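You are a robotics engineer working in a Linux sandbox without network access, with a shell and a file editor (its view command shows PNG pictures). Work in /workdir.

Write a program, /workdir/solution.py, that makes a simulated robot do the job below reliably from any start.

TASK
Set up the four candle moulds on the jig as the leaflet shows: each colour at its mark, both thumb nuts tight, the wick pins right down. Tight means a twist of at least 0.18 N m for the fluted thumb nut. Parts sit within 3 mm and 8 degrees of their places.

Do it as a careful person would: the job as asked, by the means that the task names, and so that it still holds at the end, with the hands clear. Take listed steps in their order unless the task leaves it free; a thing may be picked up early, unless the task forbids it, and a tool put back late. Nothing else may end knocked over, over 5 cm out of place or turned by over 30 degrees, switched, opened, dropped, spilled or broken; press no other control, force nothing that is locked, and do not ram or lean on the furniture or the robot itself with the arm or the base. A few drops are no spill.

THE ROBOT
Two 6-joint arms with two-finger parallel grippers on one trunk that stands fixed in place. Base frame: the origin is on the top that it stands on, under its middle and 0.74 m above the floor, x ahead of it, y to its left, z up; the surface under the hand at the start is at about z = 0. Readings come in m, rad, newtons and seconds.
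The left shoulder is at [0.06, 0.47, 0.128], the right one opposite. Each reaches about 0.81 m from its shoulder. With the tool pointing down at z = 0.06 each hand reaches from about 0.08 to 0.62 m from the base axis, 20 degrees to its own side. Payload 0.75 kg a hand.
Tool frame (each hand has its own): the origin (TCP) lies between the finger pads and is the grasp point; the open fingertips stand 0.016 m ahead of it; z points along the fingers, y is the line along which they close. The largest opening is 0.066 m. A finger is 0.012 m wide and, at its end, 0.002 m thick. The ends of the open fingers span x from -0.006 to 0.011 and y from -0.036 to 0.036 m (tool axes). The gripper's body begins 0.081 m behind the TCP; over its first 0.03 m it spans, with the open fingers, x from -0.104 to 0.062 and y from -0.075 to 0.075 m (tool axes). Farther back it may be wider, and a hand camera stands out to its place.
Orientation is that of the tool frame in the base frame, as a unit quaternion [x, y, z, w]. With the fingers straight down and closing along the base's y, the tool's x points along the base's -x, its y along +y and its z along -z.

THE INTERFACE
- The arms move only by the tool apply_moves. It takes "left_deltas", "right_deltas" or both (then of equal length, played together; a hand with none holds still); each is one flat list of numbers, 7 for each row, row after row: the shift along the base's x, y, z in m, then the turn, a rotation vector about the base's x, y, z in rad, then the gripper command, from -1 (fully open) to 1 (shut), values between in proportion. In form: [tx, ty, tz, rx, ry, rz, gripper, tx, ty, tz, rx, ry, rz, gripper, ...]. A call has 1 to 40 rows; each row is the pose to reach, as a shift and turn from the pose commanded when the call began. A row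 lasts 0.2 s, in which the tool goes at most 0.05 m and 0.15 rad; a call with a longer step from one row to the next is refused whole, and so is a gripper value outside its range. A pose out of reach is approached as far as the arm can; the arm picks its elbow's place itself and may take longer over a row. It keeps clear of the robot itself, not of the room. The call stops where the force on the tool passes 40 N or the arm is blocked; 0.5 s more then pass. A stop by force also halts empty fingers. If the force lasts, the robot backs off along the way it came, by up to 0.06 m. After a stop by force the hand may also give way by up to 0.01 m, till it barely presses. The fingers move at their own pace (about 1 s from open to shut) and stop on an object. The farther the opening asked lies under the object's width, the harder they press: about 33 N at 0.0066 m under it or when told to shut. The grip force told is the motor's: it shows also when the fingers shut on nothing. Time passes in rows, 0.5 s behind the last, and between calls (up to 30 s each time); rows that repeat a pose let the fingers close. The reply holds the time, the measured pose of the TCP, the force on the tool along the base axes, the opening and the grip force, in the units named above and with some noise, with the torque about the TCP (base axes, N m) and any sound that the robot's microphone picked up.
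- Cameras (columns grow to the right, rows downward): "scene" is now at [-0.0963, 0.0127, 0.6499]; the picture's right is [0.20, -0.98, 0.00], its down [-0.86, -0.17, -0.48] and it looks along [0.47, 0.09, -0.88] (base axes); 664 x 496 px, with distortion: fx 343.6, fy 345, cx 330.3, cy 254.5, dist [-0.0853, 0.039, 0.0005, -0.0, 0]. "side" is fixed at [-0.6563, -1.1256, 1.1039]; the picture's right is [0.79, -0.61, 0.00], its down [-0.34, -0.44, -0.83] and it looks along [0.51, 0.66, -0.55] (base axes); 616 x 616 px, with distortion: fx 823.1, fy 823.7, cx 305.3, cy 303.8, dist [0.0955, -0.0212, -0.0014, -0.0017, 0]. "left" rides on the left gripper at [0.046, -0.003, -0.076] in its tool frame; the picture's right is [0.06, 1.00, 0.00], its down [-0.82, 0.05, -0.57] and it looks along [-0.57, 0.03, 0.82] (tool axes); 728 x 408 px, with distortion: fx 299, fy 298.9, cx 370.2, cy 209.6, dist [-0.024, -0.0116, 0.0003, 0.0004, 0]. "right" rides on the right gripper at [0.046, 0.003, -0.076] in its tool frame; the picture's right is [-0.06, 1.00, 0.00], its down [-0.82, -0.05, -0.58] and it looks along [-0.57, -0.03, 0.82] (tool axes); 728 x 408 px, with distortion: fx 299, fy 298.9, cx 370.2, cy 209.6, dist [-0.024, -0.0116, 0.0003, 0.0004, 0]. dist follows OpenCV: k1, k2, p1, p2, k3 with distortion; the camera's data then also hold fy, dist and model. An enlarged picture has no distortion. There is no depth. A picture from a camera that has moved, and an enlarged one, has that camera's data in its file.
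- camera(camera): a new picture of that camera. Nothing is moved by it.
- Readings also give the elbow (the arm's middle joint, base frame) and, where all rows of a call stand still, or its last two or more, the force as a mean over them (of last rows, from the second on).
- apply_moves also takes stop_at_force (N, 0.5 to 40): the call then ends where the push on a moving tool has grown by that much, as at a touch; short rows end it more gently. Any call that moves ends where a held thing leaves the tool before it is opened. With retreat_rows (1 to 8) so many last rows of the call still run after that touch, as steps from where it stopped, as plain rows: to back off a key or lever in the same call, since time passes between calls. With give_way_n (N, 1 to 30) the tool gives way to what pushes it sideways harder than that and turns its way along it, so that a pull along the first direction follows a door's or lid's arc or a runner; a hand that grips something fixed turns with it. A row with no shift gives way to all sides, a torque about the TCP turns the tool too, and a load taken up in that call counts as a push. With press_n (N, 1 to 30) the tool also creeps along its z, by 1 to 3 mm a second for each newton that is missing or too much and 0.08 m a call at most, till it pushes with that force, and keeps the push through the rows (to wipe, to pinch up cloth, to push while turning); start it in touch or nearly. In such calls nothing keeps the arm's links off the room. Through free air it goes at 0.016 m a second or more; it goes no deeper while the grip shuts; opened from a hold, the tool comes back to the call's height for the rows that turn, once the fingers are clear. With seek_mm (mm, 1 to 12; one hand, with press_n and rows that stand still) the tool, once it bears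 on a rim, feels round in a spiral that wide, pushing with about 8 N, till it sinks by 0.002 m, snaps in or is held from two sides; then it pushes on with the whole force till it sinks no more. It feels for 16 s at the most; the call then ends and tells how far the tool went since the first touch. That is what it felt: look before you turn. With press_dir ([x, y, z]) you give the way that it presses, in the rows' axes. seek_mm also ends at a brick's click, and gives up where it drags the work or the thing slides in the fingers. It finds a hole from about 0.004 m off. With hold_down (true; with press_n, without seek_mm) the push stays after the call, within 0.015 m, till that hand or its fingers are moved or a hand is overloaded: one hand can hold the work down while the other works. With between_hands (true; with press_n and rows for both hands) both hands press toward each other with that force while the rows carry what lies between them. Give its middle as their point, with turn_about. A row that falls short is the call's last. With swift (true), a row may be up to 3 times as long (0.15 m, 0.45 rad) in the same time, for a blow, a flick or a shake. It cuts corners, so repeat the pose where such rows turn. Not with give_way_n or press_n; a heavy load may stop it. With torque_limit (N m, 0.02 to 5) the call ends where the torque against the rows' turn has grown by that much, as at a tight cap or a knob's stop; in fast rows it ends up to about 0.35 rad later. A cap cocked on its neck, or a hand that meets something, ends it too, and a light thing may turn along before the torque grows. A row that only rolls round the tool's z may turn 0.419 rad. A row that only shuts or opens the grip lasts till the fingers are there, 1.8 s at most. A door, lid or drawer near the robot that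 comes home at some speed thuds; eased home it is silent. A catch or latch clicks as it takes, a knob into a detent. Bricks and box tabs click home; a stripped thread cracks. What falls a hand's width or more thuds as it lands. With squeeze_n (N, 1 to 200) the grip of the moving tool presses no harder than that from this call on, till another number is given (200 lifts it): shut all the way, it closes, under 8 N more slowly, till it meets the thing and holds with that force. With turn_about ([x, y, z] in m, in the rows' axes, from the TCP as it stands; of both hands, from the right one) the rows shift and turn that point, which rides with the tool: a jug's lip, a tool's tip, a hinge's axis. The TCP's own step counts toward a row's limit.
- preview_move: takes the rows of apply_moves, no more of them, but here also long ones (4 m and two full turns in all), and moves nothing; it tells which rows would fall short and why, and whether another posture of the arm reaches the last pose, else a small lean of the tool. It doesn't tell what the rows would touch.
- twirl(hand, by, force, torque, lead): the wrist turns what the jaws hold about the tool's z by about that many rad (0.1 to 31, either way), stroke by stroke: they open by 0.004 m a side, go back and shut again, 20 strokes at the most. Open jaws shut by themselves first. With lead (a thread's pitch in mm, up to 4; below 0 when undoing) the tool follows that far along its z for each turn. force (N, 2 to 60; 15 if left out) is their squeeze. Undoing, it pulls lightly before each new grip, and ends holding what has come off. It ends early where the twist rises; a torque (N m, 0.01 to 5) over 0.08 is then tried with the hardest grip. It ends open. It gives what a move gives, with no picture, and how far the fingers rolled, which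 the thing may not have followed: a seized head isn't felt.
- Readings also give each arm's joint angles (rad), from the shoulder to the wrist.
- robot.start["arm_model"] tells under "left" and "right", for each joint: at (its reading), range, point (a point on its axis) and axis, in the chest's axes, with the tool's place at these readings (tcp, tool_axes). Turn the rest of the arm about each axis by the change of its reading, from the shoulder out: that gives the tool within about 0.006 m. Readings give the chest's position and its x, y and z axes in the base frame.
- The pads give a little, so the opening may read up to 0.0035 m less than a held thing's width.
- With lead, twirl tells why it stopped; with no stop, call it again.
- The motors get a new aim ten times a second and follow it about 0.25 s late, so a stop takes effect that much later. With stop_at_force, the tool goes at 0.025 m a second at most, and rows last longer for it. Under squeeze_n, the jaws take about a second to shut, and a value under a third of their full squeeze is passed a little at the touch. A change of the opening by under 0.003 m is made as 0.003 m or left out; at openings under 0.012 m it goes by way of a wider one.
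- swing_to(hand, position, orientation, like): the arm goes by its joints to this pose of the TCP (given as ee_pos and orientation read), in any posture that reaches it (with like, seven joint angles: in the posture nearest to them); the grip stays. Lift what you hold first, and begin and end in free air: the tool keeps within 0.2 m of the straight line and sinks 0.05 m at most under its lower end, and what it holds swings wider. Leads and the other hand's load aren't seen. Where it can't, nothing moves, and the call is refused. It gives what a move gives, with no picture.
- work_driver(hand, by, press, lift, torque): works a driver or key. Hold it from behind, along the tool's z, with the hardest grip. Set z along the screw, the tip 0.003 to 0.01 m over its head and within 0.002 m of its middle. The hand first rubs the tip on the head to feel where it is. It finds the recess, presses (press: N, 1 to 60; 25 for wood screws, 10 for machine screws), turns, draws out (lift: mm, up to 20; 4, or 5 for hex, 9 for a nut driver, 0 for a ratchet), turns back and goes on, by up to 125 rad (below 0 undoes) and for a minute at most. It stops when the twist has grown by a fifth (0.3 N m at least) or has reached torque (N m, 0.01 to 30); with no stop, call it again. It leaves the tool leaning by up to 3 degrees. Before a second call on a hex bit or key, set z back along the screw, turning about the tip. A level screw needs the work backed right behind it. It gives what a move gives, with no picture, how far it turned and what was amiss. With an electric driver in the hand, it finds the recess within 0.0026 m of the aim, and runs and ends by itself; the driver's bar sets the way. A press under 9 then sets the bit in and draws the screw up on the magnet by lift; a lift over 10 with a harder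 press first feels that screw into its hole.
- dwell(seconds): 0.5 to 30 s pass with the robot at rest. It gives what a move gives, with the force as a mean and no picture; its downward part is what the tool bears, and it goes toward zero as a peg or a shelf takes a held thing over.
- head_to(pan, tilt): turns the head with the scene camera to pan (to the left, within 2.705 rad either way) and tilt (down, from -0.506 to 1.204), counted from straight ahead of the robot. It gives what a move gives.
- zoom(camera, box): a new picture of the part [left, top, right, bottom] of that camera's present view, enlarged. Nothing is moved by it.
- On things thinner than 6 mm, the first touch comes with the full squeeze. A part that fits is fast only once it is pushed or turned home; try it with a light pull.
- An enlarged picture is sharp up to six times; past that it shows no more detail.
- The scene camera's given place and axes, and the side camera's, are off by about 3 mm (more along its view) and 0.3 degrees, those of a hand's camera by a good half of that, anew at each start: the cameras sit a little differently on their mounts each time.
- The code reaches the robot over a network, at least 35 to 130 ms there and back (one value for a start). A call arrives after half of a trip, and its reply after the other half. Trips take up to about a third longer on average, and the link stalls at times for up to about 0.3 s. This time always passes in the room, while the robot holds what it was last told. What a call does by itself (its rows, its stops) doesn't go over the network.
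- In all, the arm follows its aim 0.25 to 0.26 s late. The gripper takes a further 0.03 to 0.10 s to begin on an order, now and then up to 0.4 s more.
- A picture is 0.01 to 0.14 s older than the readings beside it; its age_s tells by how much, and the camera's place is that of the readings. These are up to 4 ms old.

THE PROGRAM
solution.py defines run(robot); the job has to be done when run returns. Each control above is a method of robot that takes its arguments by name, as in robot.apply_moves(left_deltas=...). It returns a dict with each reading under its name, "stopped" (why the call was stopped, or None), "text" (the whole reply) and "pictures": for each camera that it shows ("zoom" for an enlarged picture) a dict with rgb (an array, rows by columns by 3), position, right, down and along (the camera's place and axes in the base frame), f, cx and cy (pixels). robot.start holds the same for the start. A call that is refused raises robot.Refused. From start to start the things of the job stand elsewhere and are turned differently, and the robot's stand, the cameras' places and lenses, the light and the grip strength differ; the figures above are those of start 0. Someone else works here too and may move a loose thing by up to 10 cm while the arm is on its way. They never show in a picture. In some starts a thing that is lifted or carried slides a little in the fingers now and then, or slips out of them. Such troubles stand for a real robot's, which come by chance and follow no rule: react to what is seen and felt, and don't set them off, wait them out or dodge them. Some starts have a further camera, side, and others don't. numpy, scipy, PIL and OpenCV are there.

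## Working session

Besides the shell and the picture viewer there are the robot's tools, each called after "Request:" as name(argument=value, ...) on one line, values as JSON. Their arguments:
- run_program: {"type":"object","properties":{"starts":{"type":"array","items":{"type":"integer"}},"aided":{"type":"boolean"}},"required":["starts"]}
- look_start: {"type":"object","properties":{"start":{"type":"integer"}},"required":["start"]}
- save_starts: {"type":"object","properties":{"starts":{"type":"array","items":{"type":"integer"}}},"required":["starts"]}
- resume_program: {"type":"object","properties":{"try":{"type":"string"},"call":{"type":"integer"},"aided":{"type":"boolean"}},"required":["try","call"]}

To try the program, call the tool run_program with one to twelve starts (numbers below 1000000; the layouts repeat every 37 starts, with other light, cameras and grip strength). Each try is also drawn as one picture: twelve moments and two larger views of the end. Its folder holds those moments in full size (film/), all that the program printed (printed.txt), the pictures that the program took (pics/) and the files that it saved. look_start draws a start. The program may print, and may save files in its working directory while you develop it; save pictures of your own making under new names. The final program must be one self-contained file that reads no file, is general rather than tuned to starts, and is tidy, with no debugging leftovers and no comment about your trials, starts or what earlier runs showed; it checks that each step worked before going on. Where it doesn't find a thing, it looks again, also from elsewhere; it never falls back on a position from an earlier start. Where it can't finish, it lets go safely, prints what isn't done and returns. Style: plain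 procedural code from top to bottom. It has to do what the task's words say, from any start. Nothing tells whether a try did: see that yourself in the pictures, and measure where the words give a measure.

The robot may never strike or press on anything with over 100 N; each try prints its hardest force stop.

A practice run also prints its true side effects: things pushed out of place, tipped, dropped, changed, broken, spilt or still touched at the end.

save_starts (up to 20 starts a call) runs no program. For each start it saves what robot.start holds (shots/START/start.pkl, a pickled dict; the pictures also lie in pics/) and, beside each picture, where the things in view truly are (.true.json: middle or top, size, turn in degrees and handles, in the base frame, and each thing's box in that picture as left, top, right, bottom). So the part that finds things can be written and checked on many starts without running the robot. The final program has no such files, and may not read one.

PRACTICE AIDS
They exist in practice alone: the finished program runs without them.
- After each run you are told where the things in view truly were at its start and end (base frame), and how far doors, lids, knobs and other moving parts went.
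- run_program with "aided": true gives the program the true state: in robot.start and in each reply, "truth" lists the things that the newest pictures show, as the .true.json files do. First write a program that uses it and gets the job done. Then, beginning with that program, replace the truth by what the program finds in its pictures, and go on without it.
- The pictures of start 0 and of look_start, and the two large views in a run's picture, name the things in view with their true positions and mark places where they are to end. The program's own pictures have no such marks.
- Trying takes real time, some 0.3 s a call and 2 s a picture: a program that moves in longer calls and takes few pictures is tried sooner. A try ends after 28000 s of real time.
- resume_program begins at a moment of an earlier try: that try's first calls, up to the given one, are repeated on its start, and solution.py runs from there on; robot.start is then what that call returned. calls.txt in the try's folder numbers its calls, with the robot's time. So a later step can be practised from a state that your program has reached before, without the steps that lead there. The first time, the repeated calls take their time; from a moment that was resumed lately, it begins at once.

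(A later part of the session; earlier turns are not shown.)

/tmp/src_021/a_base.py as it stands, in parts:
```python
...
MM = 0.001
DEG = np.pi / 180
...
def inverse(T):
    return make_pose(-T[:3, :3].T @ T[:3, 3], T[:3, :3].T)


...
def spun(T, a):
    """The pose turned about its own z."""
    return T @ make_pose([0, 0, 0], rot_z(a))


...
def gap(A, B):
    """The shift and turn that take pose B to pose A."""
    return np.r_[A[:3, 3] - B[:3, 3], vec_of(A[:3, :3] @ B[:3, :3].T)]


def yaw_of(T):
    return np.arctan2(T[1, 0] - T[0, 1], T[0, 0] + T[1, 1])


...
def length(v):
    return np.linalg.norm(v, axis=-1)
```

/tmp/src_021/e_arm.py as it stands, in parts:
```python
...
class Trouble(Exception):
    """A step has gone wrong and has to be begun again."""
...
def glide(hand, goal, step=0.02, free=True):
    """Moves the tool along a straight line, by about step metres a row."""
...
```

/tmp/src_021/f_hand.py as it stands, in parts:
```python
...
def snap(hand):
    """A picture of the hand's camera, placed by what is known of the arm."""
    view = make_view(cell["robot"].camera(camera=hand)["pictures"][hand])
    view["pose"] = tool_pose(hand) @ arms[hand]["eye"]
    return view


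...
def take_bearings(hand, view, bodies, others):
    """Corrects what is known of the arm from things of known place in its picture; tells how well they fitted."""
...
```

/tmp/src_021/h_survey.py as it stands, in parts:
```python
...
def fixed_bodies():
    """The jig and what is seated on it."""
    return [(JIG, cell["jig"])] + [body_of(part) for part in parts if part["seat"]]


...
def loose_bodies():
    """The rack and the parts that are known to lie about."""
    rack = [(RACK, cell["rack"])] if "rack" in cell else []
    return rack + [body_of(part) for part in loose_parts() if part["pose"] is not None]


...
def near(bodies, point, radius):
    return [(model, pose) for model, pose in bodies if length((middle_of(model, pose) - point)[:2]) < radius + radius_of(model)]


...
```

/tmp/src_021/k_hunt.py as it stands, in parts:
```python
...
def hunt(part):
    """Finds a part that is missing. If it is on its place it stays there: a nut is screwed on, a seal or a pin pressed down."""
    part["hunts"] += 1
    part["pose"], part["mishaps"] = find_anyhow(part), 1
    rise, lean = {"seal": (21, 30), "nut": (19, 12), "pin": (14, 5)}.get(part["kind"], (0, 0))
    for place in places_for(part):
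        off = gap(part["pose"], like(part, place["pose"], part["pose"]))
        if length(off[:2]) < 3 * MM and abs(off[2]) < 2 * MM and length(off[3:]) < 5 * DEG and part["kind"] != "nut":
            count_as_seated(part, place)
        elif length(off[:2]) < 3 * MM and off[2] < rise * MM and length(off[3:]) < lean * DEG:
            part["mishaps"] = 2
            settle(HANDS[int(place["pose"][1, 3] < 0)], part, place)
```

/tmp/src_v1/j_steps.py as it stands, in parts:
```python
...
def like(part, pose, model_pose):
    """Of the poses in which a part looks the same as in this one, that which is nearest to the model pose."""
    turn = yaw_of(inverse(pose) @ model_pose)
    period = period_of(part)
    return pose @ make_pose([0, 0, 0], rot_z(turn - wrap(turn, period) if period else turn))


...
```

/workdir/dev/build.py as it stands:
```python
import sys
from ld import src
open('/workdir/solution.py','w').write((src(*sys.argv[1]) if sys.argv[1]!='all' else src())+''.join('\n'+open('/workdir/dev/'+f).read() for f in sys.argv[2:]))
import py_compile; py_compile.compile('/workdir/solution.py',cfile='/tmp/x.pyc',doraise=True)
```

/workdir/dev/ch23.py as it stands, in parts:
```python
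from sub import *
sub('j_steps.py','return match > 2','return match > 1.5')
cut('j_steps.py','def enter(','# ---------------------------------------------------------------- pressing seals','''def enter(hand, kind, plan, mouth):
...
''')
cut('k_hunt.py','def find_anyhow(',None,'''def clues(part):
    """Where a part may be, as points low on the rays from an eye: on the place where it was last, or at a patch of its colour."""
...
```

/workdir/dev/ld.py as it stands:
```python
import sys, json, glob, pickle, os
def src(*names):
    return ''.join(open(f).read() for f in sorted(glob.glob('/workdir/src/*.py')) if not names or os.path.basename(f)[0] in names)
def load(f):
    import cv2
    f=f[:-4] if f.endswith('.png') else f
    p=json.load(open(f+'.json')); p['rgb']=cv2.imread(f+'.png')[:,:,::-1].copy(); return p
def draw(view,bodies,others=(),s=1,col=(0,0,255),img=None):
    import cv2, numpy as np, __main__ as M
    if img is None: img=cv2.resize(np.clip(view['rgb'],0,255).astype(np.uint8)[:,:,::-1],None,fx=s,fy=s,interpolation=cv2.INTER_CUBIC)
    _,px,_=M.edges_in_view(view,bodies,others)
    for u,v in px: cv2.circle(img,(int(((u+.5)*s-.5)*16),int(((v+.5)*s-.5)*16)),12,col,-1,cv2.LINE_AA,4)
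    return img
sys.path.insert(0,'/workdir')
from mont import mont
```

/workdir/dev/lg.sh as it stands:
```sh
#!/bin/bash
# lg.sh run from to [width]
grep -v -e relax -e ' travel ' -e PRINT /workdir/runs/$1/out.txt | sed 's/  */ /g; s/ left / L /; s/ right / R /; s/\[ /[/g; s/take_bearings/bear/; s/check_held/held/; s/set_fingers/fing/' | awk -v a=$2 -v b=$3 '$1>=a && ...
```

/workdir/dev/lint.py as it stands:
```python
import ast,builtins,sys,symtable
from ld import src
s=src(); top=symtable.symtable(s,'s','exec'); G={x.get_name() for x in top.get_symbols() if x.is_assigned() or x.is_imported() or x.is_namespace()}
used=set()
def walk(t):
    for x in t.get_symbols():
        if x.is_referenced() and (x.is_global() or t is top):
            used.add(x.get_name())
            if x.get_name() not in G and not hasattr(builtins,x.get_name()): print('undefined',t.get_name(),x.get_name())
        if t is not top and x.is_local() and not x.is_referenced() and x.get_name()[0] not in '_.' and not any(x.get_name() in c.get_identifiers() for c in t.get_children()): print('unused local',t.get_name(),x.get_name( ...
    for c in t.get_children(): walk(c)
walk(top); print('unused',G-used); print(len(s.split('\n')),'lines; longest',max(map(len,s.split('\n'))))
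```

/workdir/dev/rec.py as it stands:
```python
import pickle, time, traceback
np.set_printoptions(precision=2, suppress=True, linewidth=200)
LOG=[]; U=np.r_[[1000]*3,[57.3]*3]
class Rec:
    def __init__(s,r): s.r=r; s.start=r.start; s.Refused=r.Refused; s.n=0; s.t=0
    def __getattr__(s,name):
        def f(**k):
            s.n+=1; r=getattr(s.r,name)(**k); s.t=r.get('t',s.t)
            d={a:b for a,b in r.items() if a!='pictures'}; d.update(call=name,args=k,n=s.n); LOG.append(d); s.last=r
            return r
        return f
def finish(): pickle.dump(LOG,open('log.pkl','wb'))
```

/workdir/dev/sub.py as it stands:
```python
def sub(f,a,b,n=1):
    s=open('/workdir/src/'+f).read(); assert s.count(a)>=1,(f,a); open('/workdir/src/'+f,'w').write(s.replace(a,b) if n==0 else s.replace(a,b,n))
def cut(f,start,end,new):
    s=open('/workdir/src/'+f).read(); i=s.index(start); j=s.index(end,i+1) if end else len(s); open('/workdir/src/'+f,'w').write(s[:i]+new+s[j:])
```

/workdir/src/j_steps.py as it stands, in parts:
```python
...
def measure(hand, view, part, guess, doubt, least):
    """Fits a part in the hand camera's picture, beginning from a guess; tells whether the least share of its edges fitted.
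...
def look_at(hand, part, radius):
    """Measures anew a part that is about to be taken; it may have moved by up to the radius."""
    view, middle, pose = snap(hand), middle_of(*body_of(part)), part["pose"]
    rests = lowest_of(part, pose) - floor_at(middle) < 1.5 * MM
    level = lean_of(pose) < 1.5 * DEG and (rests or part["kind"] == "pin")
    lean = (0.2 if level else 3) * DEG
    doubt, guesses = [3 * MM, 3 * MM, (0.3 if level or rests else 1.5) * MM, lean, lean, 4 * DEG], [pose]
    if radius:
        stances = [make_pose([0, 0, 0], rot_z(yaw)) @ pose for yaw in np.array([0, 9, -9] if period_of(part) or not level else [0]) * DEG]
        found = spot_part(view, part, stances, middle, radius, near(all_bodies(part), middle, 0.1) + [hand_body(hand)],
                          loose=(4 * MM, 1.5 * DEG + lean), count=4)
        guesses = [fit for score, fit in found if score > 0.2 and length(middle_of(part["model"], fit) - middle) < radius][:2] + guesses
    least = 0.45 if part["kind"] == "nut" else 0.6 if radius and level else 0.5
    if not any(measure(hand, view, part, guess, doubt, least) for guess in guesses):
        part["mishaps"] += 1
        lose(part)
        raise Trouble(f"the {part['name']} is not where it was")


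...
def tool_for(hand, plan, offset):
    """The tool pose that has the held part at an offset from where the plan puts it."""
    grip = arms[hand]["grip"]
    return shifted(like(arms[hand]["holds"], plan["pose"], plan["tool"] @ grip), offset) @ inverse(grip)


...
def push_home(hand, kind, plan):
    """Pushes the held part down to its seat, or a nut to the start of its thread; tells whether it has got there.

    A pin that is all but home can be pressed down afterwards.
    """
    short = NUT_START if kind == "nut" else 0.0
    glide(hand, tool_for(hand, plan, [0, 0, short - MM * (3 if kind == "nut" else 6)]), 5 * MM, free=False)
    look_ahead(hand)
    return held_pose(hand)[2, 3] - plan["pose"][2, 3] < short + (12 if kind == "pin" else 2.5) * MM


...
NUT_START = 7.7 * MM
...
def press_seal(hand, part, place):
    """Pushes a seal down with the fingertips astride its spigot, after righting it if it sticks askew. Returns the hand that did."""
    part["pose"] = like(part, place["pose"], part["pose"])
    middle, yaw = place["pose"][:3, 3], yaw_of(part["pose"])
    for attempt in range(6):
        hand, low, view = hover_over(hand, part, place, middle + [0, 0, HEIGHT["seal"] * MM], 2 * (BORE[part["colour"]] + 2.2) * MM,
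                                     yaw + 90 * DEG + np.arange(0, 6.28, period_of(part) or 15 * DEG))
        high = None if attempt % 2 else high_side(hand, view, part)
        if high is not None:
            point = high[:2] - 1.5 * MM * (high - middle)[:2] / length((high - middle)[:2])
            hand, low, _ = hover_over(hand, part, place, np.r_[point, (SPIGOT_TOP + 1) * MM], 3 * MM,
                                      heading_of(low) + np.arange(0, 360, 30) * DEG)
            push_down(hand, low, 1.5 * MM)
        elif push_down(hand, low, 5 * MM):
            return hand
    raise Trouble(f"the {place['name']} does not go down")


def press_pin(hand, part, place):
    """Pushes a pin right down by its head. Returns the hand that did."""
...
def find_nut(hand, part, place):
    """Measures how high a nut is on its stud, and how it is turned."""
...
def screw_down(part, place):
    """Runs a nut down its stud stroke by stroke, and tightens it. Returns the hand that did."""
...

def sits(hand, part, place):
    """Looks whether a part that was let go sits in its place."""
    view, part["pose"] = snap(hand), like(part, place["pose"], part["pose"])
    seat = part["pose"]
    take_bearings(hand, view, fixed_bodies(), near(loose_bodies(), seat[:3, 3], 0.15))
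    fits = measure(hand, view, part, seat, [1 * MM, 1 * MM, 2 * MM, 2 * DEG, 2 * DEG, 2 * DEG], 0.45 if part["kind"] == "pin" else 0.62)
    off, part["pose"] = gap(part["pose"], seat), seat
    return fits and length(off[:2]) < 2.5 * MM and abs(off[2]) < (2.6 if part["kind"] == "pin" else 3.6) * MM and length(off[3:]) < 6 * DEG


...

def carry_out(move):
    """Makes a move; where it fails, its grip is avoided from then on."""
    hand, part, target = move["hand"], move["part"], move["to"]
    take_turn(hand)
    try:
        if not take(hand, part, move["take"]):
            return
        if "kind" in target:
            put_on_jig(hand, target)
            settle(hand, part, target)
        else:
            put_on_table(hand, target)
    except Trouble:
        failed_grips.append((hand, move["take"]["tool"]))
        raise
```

```bash
cd /workdir/dev; grep -n "===== nut" ../runs/021_start13/out.txt | cut -c1-80; n=$(grep "===== nut" ../runs/021_start13/out.txt | head -1 | awk '{print $1}'); bash lg.sh 021_start13 $n $((n+75)) 170 | grep -v bear
```

```text
565:528   631 ===== nut -> left nut left 0.59 tilt 8.00 cant 0.00 head -44.46 40
757:716   847 ===== nut -> right nut right 4.57 tilt 16.00 cant 0.00 head 3.99 4
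528 631 survey missing []
528 631 ===== nut -> L nut left 0.59 tilt 8.0 cant 0.0 head -44.4 40.8 at [369.8 13.2 0. ] to [237.7 234.1 111. ]
531 639 measure L nut 0.76/1 arm [0.0 0.0 0.7 0.0 -0.1 -0.0] part [369.7 13.0 -0.0] -137.3 0.1
532 641 glide L moved [3.51 -3.1 -34.5] off [-0.3 0.0 -0.4 -0.1 0.0 -0.1] F [1.9, -3.3, 4.1] w 40.3
533 641 measure L nut 0.87/1 arm [-0.0 -0.0 -0.2 -0. -0. 0. ] part [369.9 13.2 -0.1] -139.2 0.1
534 642 glide L moved [1.05 -0.6 -20.5] off [-1.4 1.0 -2.0 0.1 0.5 0.0] F [-2.8, 3.6, 2.6] w 40.3
535 643 glide L moved [0.18 -0.4 10.8] off [-0.3 -0.3 -1.1 0.0 0.2 0.0] F [0.1, 0.6, -5.8] w 40.3
536 644 glide L moved [1.49 -1.2 -9.3] off [0.2 -0.5 -0.6 -0.0 -0.0 -0.0] F [1.9, -2.5, 4.4] w 40.3
538 645 fing L 0.00 w 28.5 N 24.9 moved [-0.5 1.1 -0.3 0.3 0.1 -0.0]
540 646 held L 0.76/1 change [0.0 0.0 0.1 -0.0 0.2 0.4] foot [2.1 0.0 19.0] axis [-8.0 -0.1 -56.7]
543 652 held L 0.81/1 change [0.9 -0.2 4.4 0.6 2.0 -0.0] foot [3.0 -0.2 23.5] axis [-10.0 0.5 -56.4]
543 652 look_ahead L nut held off [-0.96 0.6 46.4 2.3 0.2 0.2]
544 654 bring_over 0.34 tool [237.7 234.6 130.1] tilt 8.0 head -89.5 q [-0.8 -0.2 2.0 -0.1 1.2 0.7]
545 654 held L 0.87/1 change [-0.3 -0.0 0.7 0.1 -0.0 0.1 ] foot [2.7 -0.2 24.3 ] axis [-10. 0.6 -56.4]
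545 654 look_ahead L nut held off [0.57 0.1 35.7 0.2 0.0 -0.0]
546 655 glide L moved [-0.45 0.3 -7.6] off [0.1 0.3 0.1 -0.1 -0.2 0.1] F [1.2, 0.0, 4.9] w 28.3
547 655 held L 0.81/1 change [0.0 -0.0 -0.1 0.1 0.2 0.2] foot [2.8 -0.2 24.1] axis [-10.2 0.7 -56.3]
547 655 look_ahead L nut held off [0.25 0.4 28.3 0.0 -0.0 -0.0]
548 656 glide L moved [-0.21 0.0 -5.2 ] off [-0. 0.5 0.6 0.0 -0.0 0. ] F [0.6, 0.7, 5.0] w 28.3
549 657 glide L moved [-0.52 -0.6 -10.1] off [-0.5 -0.0 0.9 -0.0 0.1 -0.0] F [0.0, 1.6, 11.3] w 28.3
550 657 held L 0.77/1 change [0.5 -0.0 -0.3 0.4 3.7 -0.4 ] foot [3.3 -0.3 23.7] axis [-13.8 1.2 -55.5]
550 657 look_ahead L nut held off [-0.61 0.5 12.9 3.6 0.7 0.3]
550 657 enter True
551 658 glide L moved [-0.79 1.7 -0.1] off [-1.1 0.7 8.1 -0.8 -0.9 0.0] F [1.1, -1.1, 14.0] w 28.3
552 658 held L 0.82/1 change [0.3 -0.0 -0.2 0.1 1.2 0.0] foot [3.6 -0.4 23.5] axis [-15.0 1.3 -55.2]
552 658 look_ahead L nut held off [-0.61 0.6 13.2 0.3 -0.8 0.0]
552 658 push_home False
554 659 held L 0.83/1 change [-0.3 0.0 0.4 0.1 -0.1 -0.1] foot [3.3 -0.3 23.9] axis [-14.9 1.4 -55.3]
554 659 look_ahead L nut held off [-1.78 1.6 34.5 0.3 -0.4 -0.1]
555 661 glide L moved [2.32 -0.7 -7.6] off [0.3 0.8 -1.0 0.4 0.0 -0.1] F [-0.8, 0.0, 3.4] w 28.3
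556 661 held L 0.87/1 change [0.1 -0.0 -0.2 0.2 0.1 0.2] foot [3.4 -0.4 23.7] axis [-15.0 1.7 -55.2]
556 661 look_ahead L nut held off [0.48 1.2 26.7 0.6 0.2 -0.4]
557 662 glide L moved [-0.26 -0.8 -4.3] off [0.3 0.0 -0.0 0.1 0.1 0.0] F [7.9, -6.1, 3.4] w 28.3
558 663 glide L moved [-1.02 -0.3 -10.0] off [-0.6 -0.3 0.3 -0.1 0.1 -0.0] F [0.5, 1.7, 8.9] w 28.5
559 663 held L 0.80/1 change [0.7 0.0 -0.4 -0.2 5.1 -0.1] foot [4.2 -0.3 23.3] axis [-19.9 1.4 -53.6]
559 663 look_ahead L nut held off [-0.69 0.5 12.4 5. -0.0 0.2]
559 663 enter False
561 664 held L 0.76/1 change [-0.1 0.0 0.2 -0.0 0.3 -0.4] foot [4.0 -0.3 23.6] axis [-20.2 1.6 -53.5]
561 664 look_ahead L nut held off [-1.72 1.3 35.6 5.6 0.3 0.4]
563 667 held L 0.88/1 change [0.6 0.0 -0.4 -0.4 3.4 0.1] foot [4.7 -0.3 23.1] axis [-23.4 1.1 -52.2]
563 667 look_ahead L nut held off [0.48 1.4 54.7 3.5 -0.5 0.0]
564 668 bring_over 1.52 tool [237.4 238.7 134.5] tilt 20.7 head -90.4 q [-0.7 -0.3 2.2 -0.3 1.0 0.9]
565 668 held L 0.80/1 change [-0.0 -0.0 -0. 0.0 0.0 0.2] foot [4.7 -0.3 23.1] axis [-23.5 1.0 -52.2]
565 668 look_ahead L nut held off [0.28 0.5 37.3 0.2 -0.0 -0.4]
566 669 glide L moved [0.4 0.43 -9.7] off [-0.1 0.9 -0.3 -0.0 -0.2 -0.0] F [-0.1, -0.8, 5.8] w 28.5
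567 669 held L 0.88/1 change [-0.1 0.0 0.2 -0.0 -0.1 0.0] foot [4.6 -0.2 23.3] axis [-23.4 0.9 -52.2]
567 669 look_ahead L nut held off [0.77 0.6 27.5 -0.0 -0.2 -0.1]
568 670 glide L moved [-0.17 -0.5 -4.8] off [-0.2 0.1 0.1 -0.1 -0.3 0.0] F [1.7, 0.8, 5.1] w 28.5
569 671 glide L moved [-0.77 -1.5 -5.8] off [-1.0 -1.4 4.7 -0.9 -0.1 0.2 ] F [-2.1, 4.4, 18.0] w 28.5
570 671 held L 0.70/1 change [0.5 -0.0 -0.9 0.3 3.8 -1.0] foot [5.1 -0.3 22.4] axis [-26.8 1.7 -50.5]
570 671 look_ahead L nut held off [-0.2 -0.76 17.3 2.9 0.6 1.1]
570 671 enter False
572 672 held L 0.70/1 change [0.2 -0.1 -0.4 0.2 0.4 -0.3] foot [5.4 -0.4 21.9] axis [-27.2 2.1 -50.3]
572 672 look_ahead L nut held off [-1.62 0.6 34.5 3.7 1.2 1.2]
573 674 glide L moved [-0.31 0.9 -7.9] off [-0.7 0.2 -1.0 0.4 0.0 0.0] F [7.4, -6.6, 2.4] w 28.5
574 674 held L 0.75/1 change [0.1 0.0 -0.3 -0.0 0.0 0.0] foot [5.6 -0.3 21.6] axis [-27.2 2.0 -50.3]
574 674 look_ahead L nut held off [-1.19 0.8 27.0 0.4 -0.0 0.2]
575 675 glide L moved [-0.2 0. -4.31] off [-0.6 0.6 0.3 0.1 -0.1 0.0] F [-1.5, -0.2, 4.8] w 28.5
576 676 glide L moved [-0.84 3.0 3.3] off [-1.2 0.8 -1.6 0.2 0.1 -0.2] F [1.1, -1.9, -8.5] w 28.5
577 676 glide L moved [0.5 -3.24 -3.1] off [-0.9 0.4 0.4 -0.0 -0.1 0.0] F [0.7, 1.6, 5.1] w 28.5
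578 677 glide L moved [-0.18 2.0 3.1] off [-0.9 -0.2 -1.6 0.1 0.2 0.0] F [0.3, -1.7, -9.1] w 28.5
579 678 glide L moved [0.62 -2.9 -3.3] off [-0.5 -0.3 0.2 -0.0 -0.3 -0.0] F [1.3, 1.2, 5.4] w 28.5
580 679 glide L moved [0.21 0.5 -10.3] off [-0.2 0.2 0.4 0.0 0.1 0.1] F [-0.1, -0.9, 4.5] w 28.5
581 679 held L 0.76/3 change [1.8 -0.0 -2.7 0.3 6.2 -1.2] foot [7.4 -0.4 18.9] axis [-32.5 3. -47.0]
581 679 look_ahead L nut held off [-1.35 3.4 13.7 6.3 0.9 1.3]
581 679 enter False
583 680 held L 0.70/31 change [0.3 0.2 -0.0 -1.2 3.5 0.7 ] foot [7.8 -0.1 18.9 ] axis [-35.3 1.5 -45.0]
583 680 look_ahead L nut held off [-1.44 4.2 36. 9.8 -0.5 1.3]
587 691 held L 0.87/1 change [-0.8 -0. 1.4 -0.0 -2.7 0.8] foot [7.0 -0.1 20.3 ] axis [-33.1 1.0 -46.7]
587 691 look_ahead L nut held off [-0.6 -0.52 54.1 2.5 0.4 -0.9]
588 692 bring_over 4.31 tool [237.9 228.6 130.7 ] tilt 38.0 head 87.0 q [-1.1 0.1 1.6 0.2 1.8 -2.6]
589 692 held L 0.84/1 change [-0.2 -0. 0.3 0.1 -0.3 0.1] foot [6.8 -0.1 20.6] axis [-32.8 1.0 -46.9]
589 692 look_ahead L nut held off [-0.61 0.1 34.1 0.4 0.2 -0.1]
590 693 glide L moved [0.25 -1.7 -7.0] off [-0.2 -0.9 -1. 0. 0.2 -0.0] F [1.0, -1.2, 4.0] w 28.5
591 693 held L 0.81/1 change [-0.0 0.0 0.0 -0.2 -0.0 0.1] foot [6.7 -0.1 20.6] axis [-32.8 0.7 -46.9]
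591 693 look_ahead L nut held off [-0.37 -1.7 26.9 -0. 0.5 -0.0]
592 694 glide L moved [0.05 0.1 -4.2] off [-0.1 -0.8 0.2 -0.2 0.1 0.1 ] F [3.4, -6.5, 1.7] w 28.5
593 695 glide L moved [0.27 -3.2 3.2] off [0.1 -0.6 -1.4 -0.2 0.0 0.1] F [-4.6, 10.9, -2.5] w 28.5
594 696 glide L moved [-0.34 3.4 -3.2 ] off [-0.2 -0.6 0.2 -0.3 -0.0 -0.0] F [4.8, -12.0, -0.3] w 28.5
595 696 glide L moved [0.44 -2.6 4.2 ] off [0.2 0.1 -0.5 -0.1 0.0 0.0] F [-5.3, 11.4, -3.7] w 28.5
596 697 glide L moved [-0.38 3.2 -3.5] off [-0.1 -0.0 0.8 -0.3 0.0 0.0] F [4.3, -12.9, 0.1] w 28.5
597 699 glide L moved [-0.54 0.5 -11.3] off [-0.7 0.4 0.0 -0.0 0.0 0.3] F [2.1, -1.6, 4.1] w 28.5
598 699 held L 0.82/1 change [0.3 -0.1 -0.4 0.2 -0.0 0.1] foot [7.0 -0.2 20.2] axis [-32.8 0.8 -46.9]
598 699 look_ahead L nut held off [-0.4 -1.15 12.5 -0.0 -0.0 0.0]
598 699 enter True
599 700 glide L moved [-0.05 0.5 -4.0] off [-0.4 -0.5 3.7 0.0 0.0 0.0] F [1.3, -8.9, 20.0] w 28.5
600 700 held L 0.82/1 change [-0.0 0.0 0.0 -0.0 0.2 0.0] foot [7.0 -0.2 20.2] axis [-33.0 0.8 -46.8 ]
600 700 look_ahead L nut held off [-0.58 -0.6 8.6 -0.2 0.0 0.1]
600 700 push_home True
602 702 fing L 41.50 w 41.4 N 0.2 moved [-0.6 -0.2 -0.0 -0.0 0.1 0.1]
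```

```bash
cd /workdir/dev; python3 - <<'E'
from sub import sub, cut
sub('j_steps.py','''least = 0.45 if part["kind"] == "nut" else 0.6''','''least = 0.45 if part["kind"] in ("nut", "pin") else 0.6''')
sub('j_steps.py','''    A pin that is all but home can be pressed down afterwards.
''','''    A pin that is all but home can be pressed down afterwards, and a nut that is well on its stud drops the rest of the way.
''')
sub('j_steps.py','''< short + (12 if kind == "pin" else 2.5) * MM''','''< {"pin": 12, "nut": 14}.get(kind, 2.5) * MM''')
sub('j_steps.py','''    short = NUT_START if kind == "nut" else 0.0
    glide(hand, tool_for(hand, plan, [0, 0, short - MM * (3 if kind == "nut" else 6)]), 5 * MM, free=False)''','''    glide(hand, tool_for(hand, plan, [0, 0, NUT_START - 3 * MM if kind == "nut" else -6 * MM]), 5 * MM, free=False)''')
cut('j_steps.py','def sits(','def carry_out(','''def seat_in(place, part):
    """The pose that a part has in a place, turned as nearly as it can be like the part now."""
    if part["kind"] == "nut":
        return spun(place["pose"], yaw_of(inverse(place["pose"]) @ part["pose"]))
    return like(part, place["pose"], part["pose"])


def sits(hand, part, place):
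    """Looks whether a part that was let go sits in its place."""
    if part["kind"] == "nut":
        return abs(find_nut(hand, part, place)) < 3.6 * MM
    view, seat = snap(hand), seat_in(place, part)
    part["pose"] = seat
    take_bearings(hand, view, fixed_bodies(), near(loose_bodies(), seat[:3, 3], 0.15))
    fits = measure(hand, view, part, seat, [1 * MM, 1 * MM, 2 * MM, 2 * DEG, 2 * DEG, 2 * DEG], 0.45 if part["kind"] == "pin" else 0.62)
    off, part["pose"] = gap(part["pose"], seat), seat
    return fits and length(off[:2]) < 2.5 * MM and abs(off[2]) < (2.6 if part["kind"] == "pin" else 3.6) * MM and length(off[3:]) < 6 * DEG


def count_as_seated(part, place):
    part["pose"] = seat_in(place, part)
    part["seat"], place["part"], part["mishaps"] = place, part, 0


def settle(hand, part, place):
    """Does what is left for a part that is on its place, and checks that it sits there."""
    if part["kind"] == "seal":
        hand = press_seal(hand, part, place)
    elif part["kind"] == "nut":
        hand = screw_down(part, place)
    elif part["kind"] == "pin" and part["pose"][2, 3] - place["pose"][2, 3] > 2.5 * MM:
        hand = press_pin(hand, part, place)
    if not sits(hand, part, place):
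        raise Trouble(f"the {place['name']} does not sit in its place")
    count_as_seated(part, place)


''')
sub('j_steps.py','''    part["pose"] = like(part, place["pose"], part["pose"])
    middle, yaw =''','''    part["pose"] = seat_in(place, part)
    middle, yaw =''')
sub('k_hunt.py','''gap(part["pose"], like(part, place["pose"], part["pose"]))''','''gap(part["pose"], seat_in(place, part))''')
sub('k_hunt.py','''"nut": (19, 12)''','''"nut": (19, 20)''')
E
grep -n "seat_in\|NUT_START" ../src/*; grep -h "sits\|measure" ../runs/021_start*/out.txt | grep -B1 sits | grep measure | awk '{k=$5" "$6; if($5=="nut"||$5=="bar"||$5=="pin"){k=$5; v=$6} else {v=$7}; print k, v}' | sed 's/\/.*//' | sort | awk '{k=$0; sub(/ [^ ]*$/,"",k); a[k]=a[k]" "$NF} END{for(k in a) print k":"a[k]}' | sort | cut -c1-170
```

```text
../src/j_steps.py:327:    glide(hand, tool_for(hand, plan, [0, 0, NUT_START - 3 * MM if kind == "nut" else -6 * MM]), 5 * MM, free=False)
../src/j_steps.py:352:NUT_START = 7.7 * MM
../src/j_steps.py:409:    part["pose"] = seat_in(place, part)
../src/j_steps.py:525:def seat_in(place, part):
../src/j_steps.py:536:    view, seat = snap(hand), seat_in(place, part)
../src/j_steps.py:545:    part["pose"] = seat_in(place, part)
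../src/k_hunt.py:171:        off = gap(part["pose"], seat_in(place, part))
bar: 0.91 0.92 0.93 0.94 0.94 0.94 0.94 0.94 0.94 0.95 0.95 0.95 0.95 0.95 0.96 0.96 0.96 0.96 0.96 0.97 0.97 0.97 0.97 0.99
nut: 0.60 0.67 0.67 0.69 0.69 0.70 0.71 0.71 0.71 0.72 0.73 0.75 0.75 0.76 0.76 0.78 0.79 0.80 0.80 0.80 0.81 0.81 0.82 0.82
pin: 0.68 0.69 0.70 0.70 0.70 0.70 0.71 0.72 0.73 0.74 0.75 0.76 0.77 0.78 0.78 0.79 0.79 0.80 0.80 0.80 0.80 0.81 0.81 0.82 0.82 0.83 0.83 0.83 0.83 0.83 0.83 0.83 0.83 
pink cap: 0.81 0.83 0.83 0.83 0.85 0.85 0.87 0.87 0.87 0.88 0.89 0.92
pink seal: 0.75 0.77 0.78 0.79 0.80 0.80 0.80 0.83 0.87 0.90 0.93 0.94
pink tube: 0.79 0.81 0.82 0.83 0.83 0.84 0.86 0.87 0.87 0.88 0.88 0.90
purple cap: 0.81 0.82 0.82 0.83 0.84 0.85 0.85 0.86 0.86 0.88 0.89 0.89
purple seal: 0.82 0.82 0.82 0.85 0.87 0.88 0.88 0.90 0.90 0.91 0.96 1.00
purple tube: 0.78 0.79 0.79 0.79 0.80 0.82 0.83 0.85 0.87 0.87 0.88 0.90
teal cap: 0.86 0.87 0.87 0.87 0.87 0.88 0.89 0.89 0.90 0.90 0.90 0.91
teal seal: 0.85 0.86 0.88 0.91 0.91 0.94 0.95 0.95 0.97 0.98 0.99 0.99
teal tube: 0.84 0.85 0.87 0.88 0.88 0.88 0.89 0.89 0.89 0.90 0.91 0.93
yellow cap: 0.79 0.81 0.82 0.82 0.83 0.84 0.84 0.85 0.87 0.88 0.88 0.88
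yellow seal: 0.82 0.83 0.84 0.85 0.86 0.87 0.87 0.87 0.89 0.92 0.93 0.96
yellow tube: 0.83 0.86 0.86 0.87 0.88 0.89 0.90 0.91 0.91 0.92 0.93 0.95
```

```bash
cd /workdir/dev; python3 build.py all rec.py dbg.py; python3 -m py_compile ../solution.py; python3 lint.py | grep -v "unused local" | head; rm -rf /tmp/src_022; cp -r ../src /tmp/src_022; df -h /workdir | tail -1; du -sh ../runs
```

```text
unused {'run'}
2371 lines; longest 148
/dev/vda        252G  9.0G   73G  12% /
7.1G	../runs
```

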